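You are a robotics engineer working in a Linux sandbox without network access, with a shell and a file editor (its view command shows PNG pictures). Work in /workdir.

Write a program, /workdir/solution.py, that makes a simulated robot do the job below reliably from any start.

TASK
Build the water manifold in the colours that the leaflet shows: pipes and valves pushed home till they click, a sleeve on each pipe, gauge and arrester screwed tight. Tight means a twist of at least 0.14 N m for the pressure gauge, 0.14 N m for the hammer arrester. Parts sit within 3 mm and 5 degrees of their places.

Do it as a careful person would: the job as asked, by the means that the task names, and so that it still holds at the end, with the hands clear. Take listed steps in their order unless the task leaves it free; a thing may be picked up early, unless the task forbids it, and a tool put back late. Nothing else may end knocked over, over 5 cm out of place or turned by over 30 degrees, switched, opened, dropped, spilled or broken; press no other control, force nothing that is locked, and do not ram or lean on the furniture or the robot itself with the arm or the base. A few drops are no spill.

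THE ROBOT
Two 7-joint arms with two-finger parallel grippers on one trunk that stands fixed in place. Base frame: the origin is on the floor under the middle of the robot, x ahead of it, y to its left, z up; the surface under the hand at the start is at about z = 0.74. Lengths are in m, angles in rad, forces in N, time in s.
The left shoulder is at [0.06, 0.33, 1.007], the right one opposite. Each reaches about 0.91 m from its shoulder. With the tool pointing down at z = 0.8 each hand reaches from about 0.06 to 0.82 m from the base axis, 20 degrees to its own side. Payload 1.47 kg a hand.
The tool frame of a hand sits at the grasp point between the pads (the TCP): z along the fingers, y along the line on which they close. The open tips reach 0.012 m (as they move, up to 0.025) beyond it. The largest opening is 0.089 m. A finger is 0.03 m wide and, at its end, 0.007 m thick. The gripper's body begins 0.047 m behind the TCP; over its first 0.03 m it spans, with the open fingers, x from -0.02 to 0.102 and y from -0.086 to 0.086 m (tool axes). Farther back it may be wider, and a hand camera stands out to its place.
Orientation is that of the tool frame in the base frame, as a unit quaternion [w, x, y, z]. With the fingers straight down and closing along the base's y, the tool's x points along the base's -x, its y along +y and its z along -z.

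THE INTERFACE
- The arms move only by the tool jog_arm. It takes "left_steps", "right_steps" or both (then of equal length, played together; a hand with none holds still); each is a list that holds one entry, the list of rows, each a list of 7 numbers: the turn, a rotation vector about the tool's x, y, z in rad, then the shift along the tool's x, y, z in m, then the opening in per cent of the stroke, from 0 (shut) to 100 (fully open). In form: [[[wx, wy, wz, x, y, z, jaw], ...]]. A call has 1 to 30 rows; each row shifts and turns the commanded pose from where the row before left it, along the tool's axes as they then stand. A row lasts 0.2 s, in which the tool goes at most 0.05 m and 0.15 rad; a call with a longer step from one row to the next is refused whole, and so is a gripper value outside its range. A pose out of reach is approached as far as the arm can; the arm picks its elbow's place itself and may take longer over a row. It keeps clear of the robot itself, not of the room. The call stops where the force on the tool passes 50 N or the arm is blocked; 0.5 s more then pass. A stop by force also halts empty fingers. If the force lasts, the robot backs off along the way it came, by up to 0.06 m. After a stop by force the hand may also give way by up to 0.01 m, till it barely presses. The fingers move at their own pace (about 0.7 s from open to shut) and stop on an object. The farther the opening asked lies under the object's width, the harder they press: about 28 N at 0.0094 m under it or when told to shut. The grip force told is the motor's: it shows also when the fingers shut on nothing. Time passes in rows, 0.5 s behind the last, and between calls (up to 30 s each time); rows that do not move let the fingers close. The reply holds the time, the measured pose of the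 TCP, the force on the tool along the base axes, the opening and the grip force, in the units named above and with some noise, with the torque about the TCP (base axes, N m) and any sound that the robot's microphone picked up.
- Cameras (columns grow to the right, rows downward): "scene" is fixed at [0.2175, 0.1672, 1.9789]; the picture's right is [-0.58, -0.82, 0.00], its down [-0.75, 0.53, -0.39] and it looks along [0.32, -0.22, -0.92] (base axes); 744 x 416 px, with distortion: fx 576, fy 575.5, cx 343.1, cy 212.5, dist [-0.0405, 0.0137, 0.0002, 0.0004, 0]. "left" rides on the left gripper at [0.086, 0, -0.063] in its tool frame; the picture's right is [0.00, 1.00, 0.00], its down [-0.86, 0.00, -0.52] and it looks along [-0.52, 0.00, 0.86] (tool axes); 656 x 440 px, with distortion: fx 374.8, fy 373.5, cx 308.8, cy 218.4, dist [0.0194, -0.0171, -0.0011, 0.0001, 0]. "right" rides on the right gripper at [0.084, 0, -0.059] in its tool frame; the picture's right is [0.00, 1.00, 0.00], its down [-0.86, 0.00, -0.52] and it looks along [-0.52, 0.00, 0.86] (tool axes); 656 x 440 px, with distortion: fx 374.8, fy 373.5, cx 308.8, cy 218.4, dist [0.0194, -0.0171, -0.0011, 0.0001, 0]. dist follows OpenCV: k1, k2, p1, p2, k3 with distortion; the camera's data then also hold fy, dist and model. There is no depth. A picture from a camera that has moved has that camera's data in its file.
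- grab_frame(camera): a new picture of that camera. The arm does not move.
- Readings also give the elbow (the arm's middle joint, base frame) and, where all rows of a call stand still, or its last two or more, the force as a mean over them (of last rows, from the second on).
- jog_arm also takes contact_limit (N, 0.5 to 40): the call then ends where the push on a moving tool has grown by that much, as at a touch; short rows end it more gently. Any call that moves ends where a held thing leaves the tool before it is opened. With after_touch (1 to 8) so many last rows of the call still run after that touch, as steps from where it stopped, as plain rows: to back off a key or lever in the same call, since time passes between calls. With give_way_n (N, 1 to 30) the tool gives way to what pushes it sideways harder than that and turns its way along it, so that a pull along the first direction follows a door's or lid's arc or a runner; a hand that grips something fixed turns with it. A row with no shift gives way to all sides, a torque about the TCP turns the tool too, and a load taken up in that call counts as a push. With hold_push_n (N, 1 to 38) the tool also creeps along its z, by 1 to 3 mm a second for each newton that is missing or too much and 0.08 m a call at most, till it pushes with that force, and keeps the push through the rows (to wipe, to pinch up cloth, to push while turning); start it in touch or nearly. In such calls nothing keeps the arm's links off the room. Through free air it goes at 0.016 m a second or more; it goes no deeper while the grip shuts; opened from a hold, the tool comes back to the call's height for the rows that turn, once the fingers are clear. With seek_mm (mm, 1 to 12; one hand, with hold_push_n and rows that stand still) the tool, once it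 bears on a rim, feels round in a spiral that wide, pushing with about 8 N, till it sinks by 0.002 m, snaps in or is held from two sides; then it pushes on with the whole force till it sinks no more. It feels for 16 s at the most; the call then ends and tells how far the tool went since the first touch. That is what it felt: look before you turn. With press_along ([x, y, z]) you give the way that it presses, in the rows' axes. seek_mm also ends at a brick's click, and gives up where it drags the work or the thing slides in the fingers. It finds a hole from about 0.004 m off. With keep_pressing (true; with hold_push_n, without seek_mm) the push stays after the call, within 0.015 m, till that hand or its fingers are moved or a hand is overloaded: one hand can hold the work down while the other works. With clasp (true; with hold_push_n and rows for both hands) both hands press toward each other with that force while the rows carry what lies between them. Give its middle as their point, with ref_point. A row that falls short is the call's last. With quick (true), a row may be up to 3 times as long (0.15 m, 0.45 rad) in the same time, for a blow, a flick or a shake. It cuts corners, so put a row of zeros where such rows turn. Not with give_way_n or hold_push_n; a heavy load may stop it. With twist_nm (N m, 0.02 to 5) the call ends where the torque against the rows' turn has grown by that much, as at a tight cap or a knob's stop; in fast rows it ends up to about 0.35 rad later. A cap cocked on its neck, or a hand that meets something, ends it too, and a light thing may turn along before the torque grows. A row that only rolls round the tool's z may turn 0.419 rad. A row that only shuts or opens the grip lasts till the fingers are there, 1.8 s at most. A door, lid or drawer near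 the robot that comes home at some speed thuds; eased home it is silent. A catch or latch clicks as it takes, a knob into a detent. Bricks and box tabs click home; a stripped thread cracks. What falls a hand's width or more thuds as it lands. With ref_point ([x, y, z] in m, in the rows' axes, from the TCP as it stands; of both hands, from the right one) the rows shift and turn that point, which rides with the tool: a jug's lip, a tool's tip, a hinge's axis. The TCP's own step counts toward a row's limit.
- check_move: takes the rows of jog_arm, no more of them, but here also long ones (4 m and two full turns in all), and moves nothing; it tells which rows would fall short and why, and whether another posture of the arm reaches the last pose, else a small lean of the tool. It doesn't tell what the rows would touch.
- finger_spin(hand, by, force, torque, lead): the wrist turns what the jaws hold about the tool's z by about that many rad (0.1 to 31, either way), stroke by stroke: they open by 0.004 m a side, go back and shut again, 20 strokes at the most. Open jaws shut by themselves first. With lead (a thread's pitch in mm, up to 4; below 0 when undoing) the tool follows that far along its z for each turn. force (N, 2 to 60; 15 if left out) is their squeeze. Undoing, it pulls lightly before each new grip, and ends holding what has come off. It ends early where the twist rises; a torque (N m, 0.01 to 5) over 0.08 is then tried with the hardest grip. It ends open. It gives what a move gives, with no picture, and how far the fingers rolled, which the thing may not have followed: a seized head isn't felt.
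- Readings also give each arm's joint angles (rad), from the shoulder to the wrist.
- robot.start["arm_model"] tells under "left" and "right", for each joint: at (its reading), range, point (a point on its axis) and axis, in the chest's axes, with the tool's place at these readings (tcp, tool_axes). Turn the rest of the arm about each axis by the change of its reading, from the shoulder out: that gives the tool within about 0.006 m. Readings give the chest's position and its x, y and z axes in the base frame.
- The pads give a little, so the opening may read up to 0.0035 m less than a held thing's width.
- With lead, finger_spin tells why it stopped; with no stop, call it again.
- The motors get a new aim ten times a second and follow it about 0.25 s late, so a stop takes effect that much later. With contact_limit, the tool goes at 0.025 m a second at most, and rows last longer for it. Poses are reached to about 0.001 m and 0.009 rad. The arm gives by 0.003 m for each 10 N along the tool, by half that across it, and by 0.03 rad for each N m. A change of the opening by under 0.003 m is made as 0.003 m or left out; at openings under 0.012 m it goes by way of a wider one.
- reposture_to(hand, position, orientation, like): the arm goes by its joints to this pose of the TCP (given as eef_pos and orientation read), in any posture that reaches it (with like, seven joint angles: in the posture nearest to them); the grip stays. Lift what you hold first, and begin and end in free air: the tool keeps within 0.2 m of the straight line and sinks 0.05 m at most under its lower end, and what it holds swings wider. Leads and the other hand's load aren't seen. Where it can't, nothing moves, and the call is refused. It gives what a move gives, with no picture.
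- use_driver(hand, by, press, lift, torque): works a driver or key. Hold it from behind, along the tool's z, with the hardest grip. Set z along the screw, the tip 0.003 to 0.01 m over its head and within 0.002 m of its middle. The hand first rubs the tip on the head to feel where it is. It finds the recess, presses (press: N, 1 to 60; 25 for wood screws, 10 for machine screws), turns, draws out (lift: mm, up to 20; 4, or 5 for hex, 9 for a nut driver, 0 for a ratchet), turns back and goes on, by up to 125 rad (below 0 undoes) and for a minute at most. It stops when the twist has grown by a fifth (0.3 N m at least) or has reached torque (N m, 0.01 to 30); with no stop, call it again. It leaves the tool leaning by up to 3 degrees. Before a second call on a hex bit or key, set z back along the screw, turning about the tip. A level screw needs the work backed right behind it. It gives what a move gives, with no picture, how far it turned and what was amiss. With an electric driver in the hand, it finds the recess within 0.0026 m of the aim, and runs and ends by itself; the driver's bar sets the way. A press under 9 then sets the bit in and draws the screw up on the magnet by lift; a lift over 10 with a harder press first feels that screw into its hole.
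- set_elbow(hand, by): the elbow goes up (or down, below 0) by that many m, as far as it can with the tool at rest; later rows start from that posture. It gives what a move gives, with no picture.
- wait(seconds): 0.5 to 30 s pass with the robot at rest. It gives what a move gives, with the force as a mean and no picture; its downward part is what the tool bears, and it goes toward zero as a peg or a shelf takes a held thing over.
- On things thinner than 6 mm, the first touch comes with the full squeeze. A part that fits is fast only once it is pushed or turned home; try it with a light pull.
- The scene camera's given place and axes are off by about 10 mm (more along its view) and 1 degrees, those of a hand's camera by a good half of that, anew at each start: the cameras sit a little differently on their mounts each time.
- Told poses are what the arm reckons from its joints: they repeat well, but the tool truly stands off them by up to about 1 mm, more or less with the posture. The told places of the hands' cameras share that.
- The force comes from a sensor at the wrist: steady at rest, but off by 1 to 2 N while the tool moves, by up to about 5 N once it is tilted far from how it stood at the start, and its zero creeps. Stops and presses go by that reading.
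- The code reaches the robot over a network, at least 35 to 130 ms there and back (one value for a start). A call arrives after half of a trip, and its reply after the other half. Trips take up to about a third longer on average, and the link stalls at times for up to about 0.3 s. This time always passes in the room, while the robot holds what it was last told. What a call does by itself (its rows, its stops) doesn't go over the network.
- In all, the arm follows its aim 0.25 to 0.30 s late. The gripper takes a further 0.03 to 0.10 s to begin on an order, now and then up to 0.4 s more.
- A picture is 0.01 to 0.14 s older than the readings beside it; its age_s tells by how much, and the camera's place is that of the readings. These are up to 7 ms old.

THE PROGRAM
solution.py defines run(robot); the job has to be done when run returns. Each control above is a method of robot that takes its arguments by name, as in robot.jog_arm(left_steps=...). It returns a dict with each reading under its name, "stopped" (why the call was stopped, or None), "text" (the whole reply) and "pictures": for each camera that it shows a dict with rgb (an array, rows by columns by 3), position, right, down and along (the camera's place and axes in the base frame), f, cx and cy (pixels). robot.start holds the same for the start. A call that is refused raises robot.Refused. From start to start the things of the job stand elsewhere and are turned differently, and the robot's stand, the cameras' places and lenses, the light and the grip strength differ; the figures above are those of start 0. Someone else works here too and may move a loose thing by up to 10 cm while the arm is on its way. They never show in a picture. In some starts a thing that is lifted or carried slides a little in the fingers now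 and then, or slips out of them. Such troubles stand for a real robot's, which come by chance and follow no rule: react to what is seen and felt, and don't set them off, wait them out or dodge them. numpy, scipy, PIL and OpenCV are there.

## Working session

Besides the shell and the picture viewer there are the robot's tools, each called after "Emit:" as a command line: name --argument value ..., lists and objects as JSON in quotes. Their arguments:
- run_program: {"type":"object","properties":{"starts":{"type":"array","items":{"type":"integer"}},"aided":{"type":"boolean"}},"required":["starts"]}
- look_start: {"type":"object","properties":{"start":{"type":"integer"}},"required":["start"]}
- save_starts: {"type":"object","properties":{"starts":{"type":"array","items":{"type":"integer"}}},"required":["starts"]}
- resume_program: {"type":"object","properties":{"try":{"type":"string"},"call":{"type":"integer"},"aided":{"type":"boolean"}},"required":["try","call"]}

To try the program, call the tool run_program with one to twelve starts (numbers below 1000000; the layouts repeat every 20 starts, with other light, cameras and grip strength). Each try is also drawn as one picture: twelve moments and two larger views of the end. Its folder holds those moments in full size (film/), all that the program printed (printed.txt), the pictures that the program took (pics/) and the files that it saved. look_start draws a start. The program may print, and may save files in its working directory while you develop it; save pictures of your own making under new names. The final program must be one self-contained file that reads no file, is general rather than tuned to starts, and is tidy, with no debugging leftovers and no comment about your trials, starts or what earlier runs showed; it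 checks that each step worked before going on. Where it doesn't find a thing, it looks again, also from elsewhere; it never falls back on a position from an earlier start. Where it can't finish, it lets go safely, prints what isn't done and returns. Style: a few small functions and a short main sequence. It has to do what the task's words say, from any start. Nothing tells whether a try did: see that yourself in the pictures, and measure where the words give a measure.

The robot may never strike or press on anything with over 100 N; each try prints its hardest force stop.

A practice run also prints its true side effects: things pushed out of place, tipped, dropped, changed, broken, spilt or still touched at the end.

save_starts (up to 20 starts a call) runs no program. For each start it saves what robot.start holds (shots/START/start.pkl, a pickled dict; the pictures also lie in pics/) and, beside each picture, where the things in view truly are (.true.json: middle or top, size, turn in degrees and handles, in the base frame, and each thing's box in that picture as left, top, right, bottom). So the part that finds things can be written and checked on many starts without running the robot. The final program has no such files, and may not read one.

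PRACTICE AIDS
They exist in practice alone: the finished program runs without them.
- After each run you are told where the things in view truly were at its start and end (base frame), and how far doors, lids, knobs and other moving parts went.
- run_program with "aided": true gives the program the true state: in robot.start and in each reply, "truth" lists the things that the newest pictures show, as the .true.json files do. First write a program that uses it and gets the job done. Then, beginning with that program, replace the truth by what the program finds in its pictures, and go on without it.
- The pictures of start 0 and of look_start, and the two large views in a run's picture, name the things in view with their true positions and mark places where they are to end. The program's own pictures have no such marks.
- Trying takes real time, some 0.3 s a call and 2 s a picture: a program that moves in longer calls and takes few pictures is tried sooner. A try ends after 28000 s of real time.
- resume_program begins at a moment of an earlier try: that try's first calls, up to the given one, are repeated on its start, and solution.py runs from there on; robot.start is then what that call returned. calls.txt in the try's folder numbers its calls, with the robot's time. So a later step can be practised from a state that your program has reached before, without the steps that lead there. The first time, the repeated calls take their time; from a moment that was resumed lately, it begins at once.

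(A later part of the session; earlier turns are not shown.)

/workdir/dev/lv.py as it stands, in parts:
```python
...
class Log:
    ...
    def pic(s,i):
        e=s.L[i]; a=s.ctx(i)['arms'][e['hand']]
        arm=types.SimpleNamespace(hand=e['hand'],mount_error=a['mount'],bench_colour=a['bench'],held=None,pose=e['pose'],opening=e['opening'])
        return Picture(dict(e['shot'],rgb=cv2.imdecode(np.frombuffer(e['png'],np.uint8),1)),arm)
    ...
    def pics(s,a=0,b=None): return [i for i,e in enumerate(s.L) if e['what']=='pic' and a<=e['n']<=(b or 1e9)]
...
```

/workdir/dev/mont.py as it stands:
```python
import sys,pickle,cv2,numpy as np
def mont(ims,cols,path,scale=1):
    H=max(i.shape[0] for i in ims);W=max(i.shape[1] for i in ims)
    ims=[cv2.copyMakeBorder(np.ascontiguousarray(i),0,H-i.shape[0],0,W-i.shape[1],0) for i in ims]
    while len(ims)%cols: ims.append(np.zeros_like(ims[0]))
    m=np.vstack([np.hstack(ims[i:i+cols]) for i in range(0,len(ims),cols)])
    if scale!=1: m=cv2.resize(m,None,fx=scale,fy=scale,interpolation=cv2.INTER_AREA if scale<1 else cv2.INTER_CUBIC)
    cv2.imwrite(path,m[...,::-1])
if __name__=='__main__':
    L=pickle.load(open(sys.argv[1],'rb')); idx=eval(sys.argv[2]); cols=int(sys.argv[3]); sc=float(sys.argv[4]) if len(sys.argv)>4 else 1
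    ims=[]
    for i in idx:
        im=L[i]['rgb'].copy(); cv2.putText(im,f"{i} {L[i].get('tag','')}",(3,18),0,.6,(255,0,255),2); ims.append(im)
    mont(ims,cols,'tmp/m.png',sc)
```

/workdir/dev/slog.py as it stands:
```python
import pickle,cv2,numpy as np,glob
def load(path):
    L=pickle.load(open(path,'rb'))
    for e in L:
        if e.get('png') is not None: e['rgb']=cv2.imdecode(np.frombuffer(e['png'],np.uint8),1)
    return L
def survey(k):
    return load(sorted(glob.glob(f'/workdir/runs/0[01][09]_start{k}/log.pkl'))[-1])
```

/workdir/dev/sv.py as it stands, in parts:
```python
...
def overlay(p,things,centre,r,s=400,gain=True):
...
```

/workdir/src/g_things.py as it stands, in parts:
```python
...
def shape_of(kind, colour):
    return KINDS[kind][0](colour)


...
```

```bash
cd /workdir; ls; ls dev; cat dev/t_log.py; cat dev/lv.py; cat dev/build.py
```

```text
dev
pics
runs
shots
solution.py
src
start0
tmp
acc.py
arm.py
base.py
build.py
cal.py
cstat.py
det.py
dims.py
fake.py
fing.py
kin.py
kinsim.py
lv.py
model0.py
mont.py
orth.py
pv.py
recal.py
slog.py
sv.py
t_exp.py
t_log.py
t_survey.py
top.py
x.py
yaw.py
import pickle, time, traceback
LOG, _JOB, _N = [], [], [0, 0.0, 0]
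_CAP = 6
def _state():
    return [(t.kind, t.colour, None if t.pose is None else t.pose.copy(), t.fitted) for t in _JOB[0].things+_JOB[0].parts] if _JOB else []
def note(what, **k): LOG.append(dict(what=what, n=_N[0], t=_N[1], **k))
class _Robot:
    def __init__(s, r): s.r, s.start, s.Refused = r, r.start, r.Refused
    def __getattr__(s, name):
        def f(**k):
            try: rep = getattr(s.r, name)(**k)
            except s.r.Refused as e:
                _N[0] += 1; note('refused', name=name, args=k, text=str(e)); raise
            _N[0] += 1; _N[1] = rep.get('time', _N[1])
            note('call', name=name, args=k, rep={a: b for a, b in rep.items() if a != 'pictures'})
            return rep
        return f
_P = Picture.__init__
def _pi(s, shot, arm):
    _P(s, shot, arm); s.no = len(LOG)
    note('pic', shot=dict(shot, rgb=None), png=cv2.imencode('.png', shot['rgb'])[1].tobytes(), pose=arm.pose, opening=arm.opening, hand=arm.hand)
Picture.__init__ = _pi
_J = Job.__init__
def _ji(s, robot): _J(s, robot); _JOB[:] = [s]
Job.__init__ = _ji
def _brief(x):
    if isinstance(x, Thing): return str(x)
    if isinstance(x, Arm): return x.hand
    if isinstance(x, Move): return x._replace(arm=x.arm and x.arm.hand)._asdict()
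    if isinstance(x, (np.ndarray, float, int, bool, str, dict, np.floating, np.bool_)) or x is None: return x
    if isinstance(x, tuple): return [_brief(y) for y in x]
    return type(x).__name__
def _extra():
    j = _JOB[0]
    return dict(state=_state(), arms={a.hand: dict(grip=a.grip, held=a.held and (j.things+j.parts).index(a.held), pose=a.pose, mount=a.mount_error, bench=a.bench_colour) for a in j.arms},
                sockets=[p.socket.pose.copy() for p in j.parts], cpu=time.process_time())
def _wrap(f, name):
    def g(*a, **k):
        note('in', name=name, args=[_brief(x) for x in a], **_extra())
        try: r = f(*a, **k)
        except Exception as e:
            note('exc', name=name, text=repr(e), **_extra()); raise
        note('out', name=name, res=_brief(r), **_extra()); return r
    return g
for _n in 'confirm measure_grip take let_go set_down sight_socket insert screw_tight fit touch press_home draw_out'.split():
    if _n in globals(): globals()[_n] = _wrap(globals()[_n], _n)
for _n in 'survey read_leaflet next_move empty_hands finish slide_free work_on'.split():
    if hasattr(Job, _n): setattr(Job, _n, _wrap(getattr(Job, _n), _n))
_S = Job.survey
def _sv(s):
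    _N[2] += 1
    if _N[2] > _CAP: raise SystemError('too many surveys')
    return _S(s)
Job.survey = _sv
_set = settle
def settle(shape, pose, pictures, play):
    r = _set(shape, pose, pictures, play); note('settle', a=pose, b=r[0], like=r[1], play=play); return r
_run = run
def run(robot):
    note('start', rep={a: b for a, b in robot.start.items() if a != 'pictures'})
    try: _run(_Robot(robot))
    except Exception: print(traceback.format_exc()[-900:])
    finally:
        note('end', **_extra()); pickle.dump(LOG, open('log.pkl', 'wb'))
"""log viewer: python3 lv.py RUN START [from to] """
from sv import *
import sys,re
np.set_printoptions(precision=3,suppress=True,linewidth=220)
class Log:
    def __init__(s,run,k):
        s.L=pickle.load(open(glob.glob(f'/workdir/runs/{int(run):03d}_start{k}/log.pkl')[0],'rb')); s.k=k
    def ctx(s,i): return next(e for e in s.L[i:] if 'arms' in e and e['arms'][s.L[i].get('hand','left')]['bench'] is not None)
    def pic(s,i):
        e=s.L[i]; a=s.ctx(i)['arms'][e['hand']]
        arm=types.SimpleNamespace(hand=e['hand'],mount_error=a['mount'],bench_colour=a['bench'],held=None,pose=e['pose'],opening=e['opening'])
        return Picture(dict(e['shot'],rgb=cv2.imdecode(np.frombuffer(e['png'],np.uint8),1)),arm)
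    def things(s,i):
        e=next(e for e in s.L[i:] if 'state' in e); T=[]
        for k,c,p,f in e['state']: T.append(Thing(k,c,p)); T[-1].fitted=f
        return T
    def pics(s,a=0,b=None): return [i for i,e in enumerate(s.L) if e['what']=='pic' and a<=e['n']<=(b or 1e9)]
    def truth(s,i):
        for e in s.L[i::-1]:
            if e['what']=='call' and e['name']=='grab_frame': return e['rep'].get('truth')
    def show(s,a=0,b=1e9,calls=True):
        for i,e in enumerate(s.L):
            if not a<=e['n']<=b: continue
            w=e['what']
            if w=='call' and calls and e['name']!='grab_frame':
                A,r=e['args'],e['rep']; h=A.get('hand') or ('left' if 'left_steps' in A else 'right')
                o={k:v for k,v in A.items() if k not in('hand','left_steps','right_steps','position','orientation','like','press_along')}
                x=''
                if e['name']=='jog_arm':
                    R=np.array(A[h+'_steps'][0]); x=f"{len(R)}r {np.round(R[:,3:6].sum(0)*1000,1)}"
                    if not R[:,:6].any() and not o and r['stopped'] is None and s.L[i+1].get('name')=='grab_frame': continue
                q=r[h+'_orientation']; M=Rotation.from_quat([*q[1:],q[0]]).as_matrix()
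                t=' | '.join(l for l in r['text'].split('\n') if not re.match(r'(time|left.|right.|chest|picture|stops so|stopped: None)',l))[:160]
                print(e['n'],f"{e['t']:.0f}s",h[0],e['name'][:3],x,o or '',np.round(np.array(r[h+'_eef_pos'])*1000,1),f"y{np.degrees(np.arctan2(-M[0,1],M[1,1])):.0f} l{np.degrees(np.arctan2(M[2,0],-M[2,2])):.0f}",'F',np.round(r[h+'_wrist_force'],0),f"o{r[h+'_opening']*1000:.1f}",t)
            elif w=='pic' and calls: print(e['n'],'  PIC',i)
            elif w=='refused': print(e['n'],'REFUSED',e['text'][:200])
            elif w=='exc' and e['name'] not in('fit','insert','sight_socket'): print(e['n'],'  EXC',e['name'],e['text'])
            elif w=='in' and e['name']=='work_on': print(e['n'],'=====',e['args'][1:])
            elif w=='out' and e['name']=='next_move':
                t,m=e['res']; print(e['n'],'--',t,'NO MOVE') if m is None else print(e['n'],'--',t,m['arm'],'final' if m['final'] else f"stop {m['place'][:3,3]} z{m['place'][2,2]:.1f}",f"cost {m['cost']:.1f} w {m['width']*1000:.1f} op {m['opening']*1000:.1f} grip",np.round(m['grip'][:3,3]*1000),np.round(m['grip'][:3,2],2))
            elif w=='settle' and calls: print(e['n'],'    settle %.2f'%e['like'],np.round((e['b']-e['a'])[:3,3]*1000,1))
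            elif w=='out' and e['name'] in(*['confirm']*calls,'read_leaflet','screw_tight','finish'): print(e['n'],'  ',e['name'],e['res'])
    def view(s,idx,cols=2,scale=1,over=True,path='/workdir/tmp/m.png'):
        ims=[]
        for i in idx:
            p=s.pic(i); im=draw(p,s.things(i) if over else []); cv2.putText(im,f"{i} n{s.L[i]['n']}",(3,18),0,.6,(255,0,255),2); ims.append(im)
        mont(ims,cols,path,scale)
if __name__=='__main__':
    a=sys.argv; g=Log(a[1],a[2])
    g.show(int(a[3]),int(a[4])) if len(a)>3 else g.show(calls=False)
import sys,glob
src=''.join(open(f).read() for f in sorted(glob.glob('/workdir/src/*.py')))
for t in sys.argv[1:]: src+='\n'+open(f'/workdir/dev/{t}.py').read()
open('/workdir/solution.py','w').write(src)
```

```bash
cd /workdir; cat dev/acc.py; cat dev/yaw.py; cat dev/pv.py; cat dev/x.py; ls tries 2>/dev/null | tail -20
```

```text
from lv import *
NAME={'pipe':'pipe stub','sleeve':'marker sleeve','valve':'shut-off valve'}
def true_of(g,i,kind,pose):
    c=pose[:3,3]-(.0075*pose[:3,0] if kind=='valve' else 0)
    T=[t for t in g.truth(i) or [] if t['name']==NAME.get(kind)]
    if not T: return None
    t=min(T,key=lambda t:np.linalg.norm(np.array(t['centre'])-c)); return t
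def err(kind,pose,t,R=np.eye(3)): return np.round((pose[:3,3]-(.0075*pose[:3,0] if kind=='valve' else 0)-t['centre'])@R*1000,1)
def tilt(p): return np.degrees(np.arccos(abs(p[2,2]).clip(0,1)))
if __name__=='__main__':
  for k in eval(sys.argv[2]):
    g=Log(sys.argv[1],k)
    for i,e in enumerate(g.L):
        if e['what']=='in' and e['name']==sys.argv[3]:
            j=next(j for j in range(i+1,len(g.L)) if g.L[j]['what'] in('out','exc') and g.L[j]['name']==e['name']); o=g.L[j]; h=e['args'][0]; tool=o['arms'][h]['pose']
            if e['name']=='confirm':
                idx=[n for n,(a,b) in enumerate(zip(e['state'],o['state'])) if a[2] is not None and (b[2] is None or np.any(a[2]!=b[2]))]
                if not idx: continue
                n=idx[0]; a,b=e['state'][n][2],o['state'][n][2]; R=np.eye(3)
            else:
                n=e['arms'][h]['held']; a,b=(tool@np.linalg.inv(x['arms'][h]['grip']) for x in(e,o)); R=tool[:3,:3]
            kind=e['state'][n][0]; t=true_of(g,j,kind,a)
            if b is None: b=a*np.nan
            print(k,e['n'],'pic',i+3,h[0],e['state'][n][1],kind,o['what'],f"tilt {tilt(a):.1f}->{tilt(b):.1f}",*(('true',t['tilt'],'prior',err(kind,a,t,R),'after',err(kind,b,t,R)) if t else ('change',np.round((b-a)[:3,3]@R*1000,1))))
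from lv import *
from acc import true_of
def yaw(T): return np.degrees(heading(T[:3,0]))
for k in eval(sys.argv[2]):
    g=Log(sys.argv[1],k)
    for i,e in enumerate(g.L):
        if e['what']=='in' and e['name'] in('confirm','measure_grip'):
            j=next(j for j in range(i+1,len(g.L)) if g.L[j]['what'] in('out','exc') and g.L[j]['name']==e['name']); o=g.L[j]; h=e['args'][0]
            S=[x for x in g.L[i:j] if x['what']=='settle']
            kind=e['args'][1].split()[-1] if e['name']=='confirm' else e['state'][e['arms'][h]['held']][0]
            a,b=S[0]['a'],S[0]['b']
            if kind!='valve' or a[2,2]<.97: continue
            t=true_of(g,j,kind,a)
            if t and np.linalg.norm(np.array(t['centre'])-a[:3,3])>.02: t=None
            T=o['arms'][h]['pose']
            print(k,S[0]['n'],h[0],e['name'][:4],'z%.0f'%(a[2,3]*1000),'cam%.0f'%((np.degrees(heading(T[:3,0]))-yaw(a)+180)%360-180),'prior %.1f'%yaw(a),*['-> %.1f (%.2f)'%(yaw(s['b']),s['like']) for s in S],*(('TRUE',(t['yaw']+90+180)%360-180,'tilt',t['tilt'],np.round((b[:3,3]-.0075*b[:3,0]-t['centre'])*1000,1)) if t else ()))
"""pv.py RUN "[(k,n),..]" [r] : crops around what was settled at call n"""
from lv import *
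ims=[]; r=float(sys.argv[3]) if len(sys.argv)>3 else .07; logs={}
for k,n in eval(sys.argv[2]):
    g=logs.get(k) or logs.setdefault(k,Log(sys.argv[1],k))
    j=next(j for j,e in enumerate(g.L) if e['what']=='settle' and e['n']>=n); s=g.L[j]; p=g.pic(max(x for x in g.pics() if x<j))
    T=[t for t in g.things(max(i for i in range(j) if 'state' in g.L[i])) if t.pose is not None]
    e=next(e for e in g.L[j::-1] if e['what']=='in'); h=e['args'][0]
    if e['name']=='confirm': c=e['args'][1].split(); sh=shape_of(c[-1],c[0] if len(c)>1 else None)
    else: c=e['state'][e['arms'][h]['held']]; sh=shape_of(*c[:2])
    im=overlay(p,[(sh,s['b'])],s['b'][:3,3],r,s=400); cv2.putText(im,f"{k} n{s['n']} {s['like']:.2f}",(3,18),0,.6,(255,0,255),2); ims.append(im)
mont(ims,4,'/workdir/tmp/m.png',1)
from lv import *
from acc import true_of
for k in (1,2,3,9):
    g=Log(14,k); P=[g.pic(i) for i in g.pics()[:12]]
    i=next(i for i,e in enumerate(g.L) if e['what']=='in' and e['name']=='work_on'); T=g.things(i); o=[]
    for t in T:
        if t.kind=='valve':
            sh=Shape([Prism(t.colour,6,34,35.3),Prism('any',13.5,-35,35)],grain=.002)
            a,b=support(sh,np.array([t.pose,t.pose@OVER]),P); c=support(t.shape,np.array([t.pose,t.pose@OVER]),P)[0]
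            o.append(f'{t.colour[0]} {a[0]:.0f}/{b[0]:.0f} {a[1]:.0f}/{b[1]:.0f} [{c[0]-c[1]:.0f}]')
    print(k,' | '.join(o))
    o=[]
    for i,e in enumerate(g.L):
        if e['what']=='in' and e['name']=='insert':
            j=next(j for j in range(i+1,len(g.L)) if g.L[j]['what'] in('out','exc') and g.L[j]['name']=='insert'); h=e['args'][0]['arm']
            C=[c for c in g.L[i:j] if c['what']=='call']; kind=e['state'][e['arms'][h]['held']][0]
            F=C[-1]['rep'][h+'_wrist_force']
            o.append(kind[0]+'S'*any('seek_mm' in c['args'] for c in C)+'X'*(g.L[j]['what']=='exc')+'(%.0f,%.0f)'%(np.hypot(*F[:2]),F[2]))
    print('   ',*o)
    o=[]
    for i,e in enumerate(g.L):
        if e['what']=='in' and e['name']=='press_home':
            j=next(j for j in range(i+1,len(g.L)) if g.L[j]['what'] in('out','exc') and g.L[j]['name']=='press_home'); h=e['args'][0]
            F=np.array([c['rep'][h+'_wrist_force'] for c in g.L[i:j] if c['what']=='call']); o.append('%.0f/%.0f'%(F[:,2].max(),np.hypot(F[:,0],F[:,1]).max()))
    print('   press',*o)
```

```bash
cd /workdir/dev; export OMP_NUM_THREADS=1; python3 acc.py 14 "[9,2,1,3]" measure_grip | grep -v "^$" | cut -c1-170
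```

```text
9 75 pic 125 r red valve out tilt 89.8->89.8 true 90 prior [  29.4 -142.7  -57.3] after [  29.8 -141.7  -57.2]
9 96 pic 171 l None gauge out tilt 0.3->0.4 change [-0.5  0.4  0.6]
9 120 pic 219 l None arrester out tilt 0.1->0.1 change [ 0.1  0.6 -0.8]
9 141 pic 263 r None arrester out tilt 0.1->0.6 change [-0.9  0.3  1.1]
9 163 pic 311 l red pipe out tilt 0.2->4.5 true 0 prior [-1.2  0.2 -0.1] after [-6.3  0.1  4.9]
9 196 pic 378 l red pipe out tilt 0.2->0.1 true 0 prior [-0.5  0.3  0.5] after [-0.5  1.3  0.8]
9 231 pic 447 l red pipe out tilt 0.2->0.2 true 0 prior [-0.9 -0.5 -0.1] after [-1.2  0.7  0.3]
9 263 pic 513 l blue pipe out tilt 0.1->2.6 true 1 prior [-0.2  0.6 -0.3] after [-5.1  1.   3.2]
9 300 pic 584 l blue pipe out tilt 0.2->0.1 true 1 prior [-0.5  0.4 -0. ] after [-1.4  0.7  0.2]
9 334 pic 652 l blue pipe out tilt 0.2->0.2 true 0 prior [-1.2  0.6 -0.5] after [-1.5  1.2  0.7]
9 364 pic 716 l white sleeve out tilt 0.2->0.4 true 0 prior [-0.8  0.6 -0.2] after [-0.1  1.  -0.3]
9 384 pic 760 l yellow sleeve out tilt 0.2->0.3 true 0 prior [ 0.2  1.1 -0.7] after [ 0.3  1.3 -0.8]
9 404 pic 804 l green sleeve out tilt 0.0->0.1 true 0 prior [0.1 0.5 0. ] after [0.5 1.1 0.1]
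9 425 pic 849 l white sleeve out tilt 0.2->0.2 true 0 prior [-0.8 -0.1 -1.1] after [ 0.3  0.1 -1.5]
9 444 pic 892 l green sleeve out tilt 0.2->0.4 true 0 prior [-1.2 -0.5 -0.3] after [-0.5  0.6  0.4]
9 467 pic 939 r orange sleeve out tilt 0.1->0.4 true 0 prior [-2.9  1.  -0.1] after [-1.6  1.5 -0.7]
9 489 pic 983 r red valve out tilt 0.2->0.2 true 0 prior [-1.5  0.8  2.1] after [-1.5  0.8  2.1]
9 510 pic 1027 l red valve out tilt 0.3->0.3 true 90 prior [ 131.  -222.6 -189.5] after [ 129.3 -222.5 -189.1]
9 531 pic 1074 l red valve out tilt 0.1->0.4 true 90 prior [  45.2 -264.  -188.5] after [  44.8 -264.1 -188.5]
9 568 pic 1143 l red valve out tilt 0.2->0.1 true 0 prior [-0.8  1.1  0.5] after [-0.1  1.3  0.1]
9 587 pic 1185 l red valve out tilt 0.1->0.4 true 0 prior [-0.8  0.1 -0.1] after [-1.8  0.2  0.3]
9 624 pic 1254 r red valve out tilt 0.3->0.1 true 90 prior [-120.5  123.6   -5.7] after [-120.9  123.4   -6.4]
9 646 pic 1299 l red valve out tilt 0.2->0.2 true 0 prior [-14.4 -56.7 -37.1] after [-13.9 -56.4 -36.6]
9 682 pic 1367 r blue valve out tilt 0.2->0.2 true 1 prior [-2.1  1.4 -0.2] after [-3.2  1.5 -0.8]
9 706 pic 1414 l blue valve out tilt 0.2->0.2 true 1 prior [ 0.2 -0.1 -0.1] after [1.3 0.2 1. ]
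9 743 pic 1483 r blue valve out tilt 0.2->0.2 true 0 prior [-1.4  0.8  2.1] after [-1.1  2.4  1.1]
9 765 pic 1528 l blue valve out tilt 0.3->0.2 true 0 prior [ 0.4  1.2 -0.4] after [-1.4  0.9  0.1]
9 784 pic 1573 l blue valve out tilt 0.1->0.1 true 0 prior [-0.4 -0.1  1.1] after [-1.1 -0.3  1.5]
9 803 pic 1618 l blue valve out tilt 0.1->0.1 true 0 prior [-0.5 -0.  -0. ] after [-0.8  0.1  0.2]
9 823 pic 1664 l blue valve out tilt 0.1->0.1 true 0 prior [-0.5  0.2  0.1] after [-0.7  0.4  0.8]
9 859 pic 1732 r blue valve out tilt 0.0->0.7 true 0 prior [-1.5  1.3  3.3] after [-1.   2.6  2.4]
9 879 pic 1775 r blue valve out tilt 0.2->0.3 true 1 prior [-2.8 -1.2 -0.4] after [-4.  -0.6 -0.3]
9 902 pic 1824 l blue valve out tilt 0.0->0.1 true 0 prior [-1.6 -1.   0.3] after [-1.5 -0.6  0.4]
2 78 pic 128 r None gauge out tilt 89.7->89.5 change [ 0.3  0.  -0.8]
2 104 pic 175 r None gauge out tilt 0.3->0.2 change [-0.5 -0.5  1.3]
2 124 pic 218 r None gauge out tilt 0.1->0.2 change [-0.9 -0.1  0.6]
2 147 pic 265 l None arrester out tilt 89.8->89.9 change [-1.4 -0.5 -0.4]
2 168 pic 307 l None arrester out tilt 0.2->0.3 change [-0.  -0.3 -1.1]
2 189 pic 351 r None arrester out tilt 0.1->0.7 change [-1.6 -0.4  1. ]
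2 211 pic 399 l red pipe out tilt 0.3->0.4 true 0 prior [-2.9 -0.2  0. ] after [-2.7 -0.9 -0. ]
2 244 pic 466 l red pipe out tilt 4.3->4.2 true 4 prior [-1.5  0.  -0.2] after [-2.5  0.8 -1.3]
2 282 pic 538 l red pipe out tilt 0.3->2.8 true 0 prior [-0.3 -0.8 -0.7] after [-5.8 -1.3  3.6]
2 291 pic 559 l red pipe out tilt 0.1->0.3 true 2 prior [-7.  -0.6  5.1] after [-7.8 -0.9  4.9]
2 350 pic 653 r red pipe out tilt 0.2->0.5 true 0 prior [-0.7 -1.2  0.1] after [-1.5 -1.3  1. ]
2 386 pic 723 l blue pipe out tilt 0.2->0.8 true 0 prior [-2.2 -1.2 -0.5] after [-2.5 -1.5 -0.6]
2 423 pic 794 l blue pipe out tilt 0.2->0.8 true 0 prior [-2.2 -0.7  0.1] after [-2.3 -0.9 -0.8]
2 459 pic 864 l blue pipe out tilt 0.2->0.5 true 0 prior [-1.4 -0.8 -0.2] after [-2.1 -1.1 -0.6]
2 492 pic 931 r white sleeve out tilt 0.0->0.1 true 0 prior [ 0.  -1.  -0.3] after [-0.1 -1.5 -0.4]
2 514 pic 977 l yellow sleeve out tilt 0.1->0.2 true 0 prior [-1.1 -0.9 -0.1] after [-0.7 -1.2 -0.4]
2 533 pic 1020 l green sleeve out tilt 0.2->0.2 true 0 prior [-1.4 -0.7  0. ] after [-1.8 -0.8 -0.5]
2 553 pic 1064 l white sleeve out tilt 0.3->0.3 true 0 prior [-1.5 -0.7 -0.3] after [-1.5 -0.9 -0.7]
2 572 pic 1107 l green sleeve out tilt 0.1->0.3 true 0 prior [-0.7 -0.  -0.5] after [-1.2 -0.5 -0.8]
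2 591 pic 1150 l orange sleeve out tilt 0.2->0.2 true 0 prior [-1.7 -0.   0. ] after [-1.9 -0.7 -0.5]
2 614 pic 1195 r red valve out tilt 0.1->0.1 true 90 prior [ 247.  -250.4  247.9] after [ 246.4 -249.8  247.7]
2 635 pic 1239 l red valve out tilt 0.1->0.1 true 90 prior [  74.8 -300.4 -191.1] after [  74.5 -300.3 -191.8]
2 674 pic 1310 r red valve out tilt 0.3->0.4 true 90 prior [ 245.7 -270.4  253.1] after [ 245.2 -270.1  253.1]
2 696 pic 1355 l red valve out tilt 0.2->0.7 true 90 prior [ 108.3 -243.  -173.6] after [ 107.6 -242.8 -173. ]
2 734 pic 1425 r red valve out tilt 89.9->89.7 true 90 prior [-1.8 -0.9 -0.4] after [-1.8 -0.2 -0.8]
2 758 pic 1470 r red valve out tilt 0.1->0.1 true 0 prior [-1.1 -0.2  0.1] after [-1.3  0.1  0.3]
2 779 pic 1514 r red valve out tilt 1.1->1.4 true 2 prior [1.  0.2 0.5] after [-0.4 -0.2  0.7]
2 821 pic 1592 r blue valve out tilt 89.9->89.9 true 90 prior [0.2 0.  1. ] after [-1.  -1.1  0.8]
2 883 pic 1686 r blue valve out tilt 0.1->0.2 true 180 prior [-1.  -0.4  0.6] after [-1.2 -1.3  0.3]
2 906 pic 1732 l blue valve out tilt 0.3->0.3 true 180 prior [-0.9  0.7 -0.3] after [-3.1  1.  -0.4]
2 915 pic 1753 l blue valve out tilt 0.2->0.2 true 180 prior [-3.1  0.1  1.5] after [-3.1 -0.5  0.9]
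2 980 pic 1851 r blue valve out tilt 89.9->89.7 true 90 prior [ 0.1  0.3 -1.6] after [-0.9  0.3 -2. ]
2 1053 pic 1967 r blue valve out tilt 90.0->89.9 true 90 prior [-0.2 -1.2  1.5] after [0.1 0.3 1.1]
2 1115 pic 2061 r blue valve out tilt 0.2->0.5 true 2 prior [ 1.5 -0.8 -1.3] after [ 0.1 -1.2 -0.7]
2 1134 pic 2103 r blue valve out tilt 0.1->0.1 true 0 prior [-0.  -0.1 -0. ] after [-1.6  0.2  0.9]
2 1169 pic 2170 r blue valve out tilt 0.3->0.3 true 0 prior [ 0.1 -1.1  0.3] after [-1.  -0.8  0.2]
2 1190 pic 2214 l blue valve out tilt 0.2->0.5 true 1 prior [-0.5 -1.1  0.3] after [-0.5 -1.1  0.1]
2 1212 pic 2262 r blue valve out tilt 0.1->0.1 true 0 prior [-1.3 -1.3  0.1] after [-1.6 -1.3  0.3]
2 1244 pic 2326 r blue valve out tilt 0.2->0.4 true 0 prior [-1.1 -0.4 -0.3] after [-1.2 -0.   0.6]
2 1263 pic 2368 r blue valve out tilt 0.1->0.2 true 1 prior [-0.7 -0.2  0.1] after [-1.9 -0.2  0.7]
1 70 pic 120 r blue valve out tilt 89.7->89.7 true 90 prior [-0.6  0.5  1.4] after [-2.7 -0.3  1.6]
1 89 pic 164 r None gauge out tilt 0.1->1.2 change [-0.   0.3  6.2]
1 111 pic 210 l None arrester out tilt 0.2->0.0 change [-0.8 -0.4 -0.6]
1 132 pic 254 r None arrester out tilt 0.1->0.5 change [-1.4  0.2  1.5]
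1 156 pic 304 l red pipe out tilt 0.1->0.6 true 1 prior [-1.8 -0.   0.1] after [-2.2 -0.3  0.6]
1 192 pic 374 l red pipe out tilt 0.2->0.5 true 0 prior [-0.9 -0.   0.2] after [-1.8 -0.4  0.5]
1 229 pic 445 r red pipe out tilt 0.1->1.4 true 0 prior [-1.5  0.4  0.1] after [-3.8 -0.3  1.9]
1 263 pic 513 l blue pipe out tilt 0.2->0.4 true 1 prior [0.7 0.1 0.4] after [-1.1 -0.4  0.2]
1 299 pic 583 l blue pipe out tilt 0.0->2.9 true 0 prior [-3.  -0.5  1.7] after [-4.7 -1.2  2.2]
1 334 pic 652 r blue pipe out tilt 0.1->0.6 true 0 prior [-1.3  0.3  0.3] after [-2.  -0.   0.5]
1 369 pic 721 l white sleeve out tilt 0.1->0.3 true 0 prior [-0.2  1.   0.5] after [-1.  -0.5 -0.5]
1 391 pic 767 r yellow sleeve out tilt 0.1->0.1 true 0 prior [-1.3  0.4  0.3] after [-1.6 -0.1 -0.1]
1 412 pic 812 l green sleeve out tilt 0.0->0.1 true 0 prior [ 0.3 -0.3 -0.3] after [-0.8 -0.9 -1.6]
1 430 pic 854 l white sleeve out tilt 0.2->0.4 true 0 prior [ 0.2 -0.5  0. ] after [-0.5 -1.4 -1.1]
1 450 pic 898 l green sleeve out tilt 0.2->0.2 true 0 prior [0.1 0.2 0.5] after [-1.4 -0.8 -1. ]
1 470 pic 942 r orange sleeve out tilt 0.2->0.1 true 0 prior [-1.1  0.5 -0.1] after [-1.2  0.6 -0.5]
1 493 pic 987 l red valve out tilt 0.2->0.2 true 90 prior [-146.6  -88.8   19.8] after [-146.6  -88.8   19.8]
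1 514 pic 1031 r red valve out tilt 0.1->0.1 true 0 prior [ 138.2 -238.7 -144.5] after [ 138.2 -238.7 -144.5]
1 520 pic 1049 r red valve out tilt 0.2->0.2 true 90 prior [121.5  93.1 -69.2] after [121.5  93.1 -69.2]
1 583 pic 1147 r red valve out tilt 0.1->0.5 true 90 prior [ 243.4 -127.9 -150.4] after [ 244.  -127.6 -150.8]
1 603 pic 1193 r red valve out tilt 0.2->0.9 true 0 prior [ 136.7 -238.1 -142.8] after [ 135.4 -238.4 -142.5]
1 638 pic 1260 r red valve out tilt 89.9->89.7 true 90 prior [144.4 -71.9 -40.1] after [144.4 -71.6 -40.6]
1 718 pic 1386 l red valve out tilt 0.3->0.3 true 90 prior [-146.1  -88.2   21. ] after [-146.1  -88.2   21. ]
1 739 pic 1430 r red valve out tilt 0.3->0.5 true 0 prior [  22.6 -211.1 -165.3] after [  21.4 -211.  -165.1]
1 774 pic 1497 r red valve out tilt 0.1->0.1 true 1 prior [-1.   1.1 -0.3] after [-0.2  0.4 -0.8]
1 793 pic 1539 r red valve out tilt 0.2->0.2 true 0 prior [-0.9  0.7 -0.1] after [-1.6  0.6  0.1]
1 945 pic 1778 l blue valve out tilt 0.4->0.6 true 1 prior [ 0.3 -1.1 -0.2] after [-0.5 -0.4 -0.2]
1 964 pic 1820 l blue valve out tilt 0.2->0.2 true 1 prior [-0.7 -1.3 -0.1] after [-0.3 -0.9  0.1]
1 998 pic 1886 l blue valve out tilt 0.3->0.4 true 0 prior [-2.8 -1.3  2.9] after [-2.5 -0.9  0.8]
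3 75 pic 125 r orange sleeve out tilt 0.1->0.1 true 0 prior [-1.   0.9  0.4] after [-0.7  0.5  0. ]
3 96 pic 169 l None gauge out tilt 0.2->0.4 change [-2.9  0.2  0.4]
3 116 pic 212 r None gauge out tilt 0.1->0.2 change [ 0.1  0.3 -0.7]
3 141 pic 261 l None arrester out tilt 0.3->0.3 change [-0.  -0.4 -0.8]
3 162 pic 305 r None arrester out tilt 0.2->0.5 change [-0.2  0.1  1.3]
3 184 pic 353 l red pipe out tilt 0.1->1.9 true 1 prior [-0.1 -0.2  0.1] after [-4.7 -0.3  2.8]
3 219 pic 422 l red pipe out tilt 0.1->0.2 true 0 prior [-3.5  0.9 -0.6] after [-2.7  0.3  0.6]
3 255 pic 492 l red pipe out tilt 0.2->0.4 true 0 prior [-0.5 -0.   0.5] after [-2.1 -0.1  1.5]
3 293 pic 564 l blue pipe out tilt 0.2->2.3 true 0 prior [-2.6  0.2 -0.3] after [-5.1 -0.4  3.1]
3 330 pic 635 l blue pipe out tilt 0.2->1.9 true 0 prior [-2.3  0.2 -0.2] after [-5.  -0.1  2.7]
3 363 pic 702 l blue pipe out tilt 0.2->2.0 true 0 prior [-1.7 -0.4 -0.3] after [-5.1 -0.6  2.8]
3 446 pic 844 r white sleeve out tilt 0.2->0.3 true 0 prior [-1.1  0.7 -0.4] after [-0.5  0.8 -1.2]
3 467 pic 889 l yellow sleeve out tilt 0.1->0.1 true 0 prior [-0.8  0.2 -0.3] after [-1.  -0.  -0.5]
3 486 pic 932 l green sleeve out tilt 0.0->0.5 true 0 prior [-1.6  0.2  0.3] after [-0.8 -0.1  0.3]
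3 505 pic 975 l white sleeve out tilt 0.2->0.2 true 0 prior [ 0.  -0.4 -0.5] after [-0.5 -0.4 -0.7]
3 524 pic 1018 l green sleeve out tilt 0.2->0.3 true 0 prior [-0.   0.2  0.3] after [-1. -0. -0.]
3 545 pic 1063 r orange sleeve out tilt 0.3->0.2 true 0 prior [-1.8  1.  -0.1] after [-2.2  0.8 -0.6]
3 565 pic 1105 r red valve out tilt 89.8->89.7 true 90 prior [ 275.1 -221.1  -61.9] after [ 275.1 -222.3  -63.1]
3 586 pic 1147 r red valve out tilt 0.4->0.4 true 90 prior [ 104.9  127.4 -228.9] after [ 105.   126.6 -228.6]
3 609 pic 1193 l red valve out tilt 0.2->0.3 true 90 prior [-262.   307.6 -145. ] after [-264.1  308.8 -144.2]
3 646 pic 1262 r red valve out tilt 0.2->0.2 true 0 prior [ -85.6 -269.6  -20.5] after [ -85.9 -268.9  -22.4]
3 668 pic 1307 l red valve out tilt 0.2->0.4 true 0 prior [-22.7  57.6 -43.2] after [-22.7  57.6 -42.6]
3 709 pic 1380 r red valve out tilt 0.3->0.2 true 0 prior [-2.  -1.2  1.4] after [-1.3 -1.5  0.7]
3 731 pic 1425 r red valve out tilt 1.3->1.5 true 1 prior [-2.  -0.8 -0.4] after [-2.9 -1.7 -0.1]
3 753 pic 1473 r red valve out tilt 0.4->0.5 true 0 prior [-1.2  1.1  0.5] after [-1.5  0.9  0.1]
3 790 pic 1542 l blue valve out tilt 0.2->0.2 true 179 prior [-1.6  0.5 -0.6] after [-3.  -0.7 -0.9]
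3 810 pic 1585 l blue valve out tilt 0.1->0.1 true 180 prior [-1.1 -0.2 -0.1] after [-1.2  1.  -0.1]
3 819 pic 1606 l blue valve out tilt 0.2->0.2 true 179 prior [-2.   1.2  1.6] after [-2.1  0.6  0.9]
3 888 pic 1708 r blue valve out tilt 89.9->89.8 true 90 prior [-1.   0.4  1.8] after [-1.7  0.2  1.6]
3 911 pic 1752 l blue valve out tilt 0.2->0.2 true 0 prior [-0.8 -0.2 -0.9] after [-1.9  0.1  0.9]
3 1055 pic 1977 r blue valve out tilt 0.1->0.2 true 180 prior [0.6 1.4 1.8] after [-0.2  0.1  0.9]
3 1076 pic 2021 r blue valve out tilt 0.1->0.3 true 179 prior [0.4 1.1 0. ] after [-0.4  1.2 -0.8]
3 1086 pic 2043 r blue valve out tilt 0.2->0.2 true 179 prior [-0.9  0.9  0.3] after [-1.1  1.3 -0.1]
3 1149 pic 2141 r blue valve out tilt 0.1->0.2 true 179 prior [-1.1  1.5 -0.8] after [-1.7  1.3 -0.8]
3 1159 pic 2163 r blue valve out tilt 0.2->0.2 true 180 prior [-1.2  0.6  1.4] after [-2.3  0.7  0.3]
```

```bash
cd /workdir/dev; export OMP_NUM_THREADS=1; python3 lv.py 14 9 150 190 | cut -c1-220
```

```text
150 474s r rep   [ 573.5 -376.4 1123.5] y135 l2 F [-0. -1. -1.] o88.4 
151 477s r rep   [ 330.2 -479.  1099.3] y-180 l17 F [ 0. -1. -0.] o88.4 
152 478s l rep   [ 515.2  468.2 1063.3] y-152 l3 F [ 0. -0.  0.] o88.7 
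153 481s l rep   [668.  373.1 889. ] y-125 l-10 F [ 0. -1.  0.] o88.7 
154 482s l jog 1r [0. 0. 0.]  [668.5 371.3 889.2] y-125 l-10 F [ 1. -1. -0.] o88.7 
155   PIC 292
155     settle 0.86 [-0.4  0.9  0. ]
155    confirm 0.0008765866490317298
156 484s l jog 5r [ 0.5 -0.9 -0.1]  [667.8 372.9 889. ] y-125 l-10 F [ 0. -0. -0.] o31.6 
157 488s l jog 13r [10.4  0.  59.1] {'contact_limit': 4} [668.2 372.7 829.5] y-125 l-10 F [ 0. -0. -0.] o31.6 
158 488s l jog 1r [0. 0. 0.]  [668.3 372.7 829.4] y-125 l-10 F [ 0. -0.  0.] o16.0 
159 490s l jog 4r [ -8.5   0.  -49.8]  [668.6 372.8 879.8] y-125 l-10 F [ 0. -0. -1.] o16.0 
160 491s l rep   [668.3 373.5 960.5] y-125 l-8 F [ 1. -0. -0.] o16.0 
161 493s l rep   [660.5 116.7 920.7] y-150 l-10 F [ 0. -0. -0.] o16.0 
162 495s l jog 1r [0. 0. 0.]  [660.8 115.7 919.6] y-150 l-10 F [ 1. -0. -0.] o16.0 
163   PIC 307
163     settle 0.51 [-1.  -0.6 -0.3]
163     settle 0.68 [-5.2 -2.9 -4. ]
163     settle 0.65 [-0.4  0.2  0. ]
164 497s l rep   [682.8 122.3 967. ] y-150 l-11 F [ 0. -0. -0.] o16.0 
165 498s l rep   [694.3 135.3 930.4] y-150 l-13 F [ 1. -0.  0.] o16.0 
166 499s l jog 4r [ 4.3 -0.3 17.5] {'contact_limit': 4} [692.1 136.1 912.1] y-150 l-14 F [ 1. -0. -0.] o16.0 
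167 502s l jog 11r [ 3.  -0.  11.6] {'contact_limit': 3} [693.4 135.1 900.7] y-150 l-15 F [-0. -2.  0.] o16.0 stopped in row 11 (left hand): the force on the tool changed by as much as was asked; the commanded pose now l
168 503s l jog 3r [ 3.  -0.  11.3] {'contact_limit': 4} [693.7 135.2 895.4] y-150 l-15 F [-0. -2. -3.] o16.0 stopped in row 3 (left hand): the force on the tool changed by as much as was asked; the commanded pose now lie
169 504s l jog 1r [0. 0. 0.]  [694.4 135.6 897.4] y-150 l-15 F [ 0. -1. -0.] o25.5 
170 506s l jog 5r [-13.6   1.6 -60.4]  [693.8 135.7 958.1] y-150 l-11 F [ 1. -1. -0.] o25.5 
171 507s l jog 1r [0. 0. 0.]  [693.8 135.8 958.9] y-150 l-11 F [ 0. -1. -0.] o88.7 
172 508s l jog 1r [0. 0. 0.]  [693.8 135.8 958.8] y-150 l-11 F [ 1. -0.  0.] o88.7 
173   PIC 328
173     settle 0.77 [-0.5 -0.6  0. ]
173    confirm 0.00057453423523042
174 510s l rep   [682.6 129.  934. ] y-165 l-0 F [ 0. -0. -0.] o88.7 
175 512s l jog 1r [0. 0. 0.]  [682.8 129.  935. ] y-165 l-0 F [ 0. -0. -0.] o0.0 
176 513s l jog 3r [-0. -0. 13.] {'contact_limit': 4} [682.9 129.  922.2] y-165 l-0 F [ 1. -0.  0.] o0.0 
177 515s l jog 11r [-0. -0. 12.] {'contact_limit': 3} [683.6 128.7 916.9] y-165 l-0 F [ 0. -0.  0.] o0.0 stopped in row 8 (left hand): the force on the tool changed by as much as was asked; the commanded pose now lies on
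178 516s l jog 3r [0.  0.1 5. ]  [683.9 128.5 916.7] y-165 l0 F [ 0. -0.  6.] o0.0 
179 518s l jog 3r [-0.   0.1  5. ]  [684.5 128.4 916.5] y-165 l0 F [-1.  0. 12.] o0.0 
180 519s l jog 3r [-0.1 -0.   5. ]  [683.9 128.6 915.4] y-165 l0 F [-6.  2. 18.] o0.0 heard: snap
181 520s l jog 4r [0. 0. 0.]  [683.8 128.5 915.4] y-165 l0 F [-6.  2. 18.] o0.0 
182 522s l jog 4r [ -0.5  -0.5 -33.1]  [682.4 129.1 935.4] y-165 l0 F [ 0. -0.  0.] o0.0 
182    finish None
182 ===== ['red pipe']
182 -- red pipe left final cost 0.2 w 16.0 op 32.0 grip [ 0.  0. 36.] [-0.  0. -1.]
183 523s l jog 1r [0. 0. 0.]  [682.4 129.2 934.7] y-165 l-0 F [ 0. -0. -0.] o88.7 
184 525s l rep   [688.  228.2 952.5] y166 l2 F [ 0. -0. -0.] o88.7 
185 526s l rep   [672.1 321.8 889. ] y136 l0 F [ 0. -0. -0.] o88.7 
186 527s l jog 1r [0. 0. 0.]  [672.5 321.7 889. ] y136 l0 F [ 1. -1.  0.] o88.7 
187   PIC 358
187     settle 0.84 [-0.5  0.4  0. ]
187    confirm 0.0005037065157913467
188 530s l jog 5r [-0.6  0.1  0. ]  [671.6 322.1 889. ] y136 l0 F [ 0. -1. -0.] o32.0 
189 533s l jog 13r [-0.  0. 60.] {'contact_limit': 4} [671.8 322.  829.5] y136 l0 F [ 0. -0. -0.] o31.6 
190 534s l jog 1r [0. 0. 0.]  [671.8 322.  829.5] y136 l0 F [ 0. -0. -0.] o15.6 
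```

```bash
cd /workdir/dev; export OMP_NUM_THREADS=1; grep -n "def overlay" -A22 sv.py; cat > x.py <<'E'
from lv import *
from acc import true_of
ims=[]
for k,n in [(9,163),(9,263),(3,184),(3,293)]:
    g=Log(14,k)
    J=[j for j,e in enumerate(g.L) if e['what']=='settle' and e['n']==n]; p=g.pic(max(x for x in g.pics() if x<J[0]))
    e=next(e for e in g.L[J[0]::-1] if e['what']=='in'); h=e['args'][0]; c=e['state'][e['arms'][h]['held']]; sh=shape_of(*c[:2])
    for pose in (g.L[J[0]]['a'],g.L[J[1]]['b']):
        ims.append(overlay(p,[(sh,pose)],g.L[J[0]]['a'][:3,3],.055,s=500))
mont(ims,4,'/workdir/tmp/m.png',1)
E
python3 x.py
```

```text
17:def overlay(p,things,centre,r,s=400,gain=True):
18-    (px,),(d,)=p.project(np.array([centre])); h=r*375/d; k=s/2/h
19-    M=np.array([[1/k,0,px[0]-h],[0,1/k,px[1]-h]])
20-    im=cv2.warpAffine(p.rgb,M,(s,s),flags=cv2.INTER_CUBIC|cv2.WARP_INVERSE_MAP)
21-    im=np.clip(im/p.arm.bench_colour*(180,170,155),0,255).astype(np.uint8)
22-    for sh,T in things:
23-        pts,dirs,m=sh.outline((np.linalg.inv(T)@p.camera)[:3,3])
24-        if not len(pts): continue
25-        for u in (p.project(carry(T,pts))[0]-px+h)*k: cv2.circle(im,(int(u[0]*16),int(u[1]*16)),16,(0,255,255),-1,cv2.LINE_AA,4)
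26-    return im
27-def old(run):
28-    L=pickle.load(open(f'/workdir/runs/{run}_start0/log.pkl','rb'))
29-    for e in L: e['pose']=frame(e['p'],turn_of(np.array(e['R']))); e['opening']=e['open']
30-    arms,P0=pics(0); P=[]
31-    for e in L:
32-        a=arms[e['hand']]; a.pose=e['pose']; a.opening=e['opening']; P.append(Picture(e,a)); P[-1].tag=e.get('tag','')
33-    return P
34-COL=np.array([(255,0,0),(255,140,0),(150,70,30),(160,140,0),(255,255,0),(0,200,0),(0,60,255),(255,255,255),(170,170,220),(60,0,90),(230,190,150),(60,60,60),(0,0,0)],np.uint8)
35-def labels(p):
36-    e=p.evidence[:-1]; l=COL[e.argmax(0)]; l[e.max(0)<=0]=(110,110,110); l[p.depth<.13]//=2; return l
37-def draw(p,things,k=1):
38-    im=cv2.resize(p.rgb,None,fx=k,fy=k,interpolation=2)
39-    for t in things:
```

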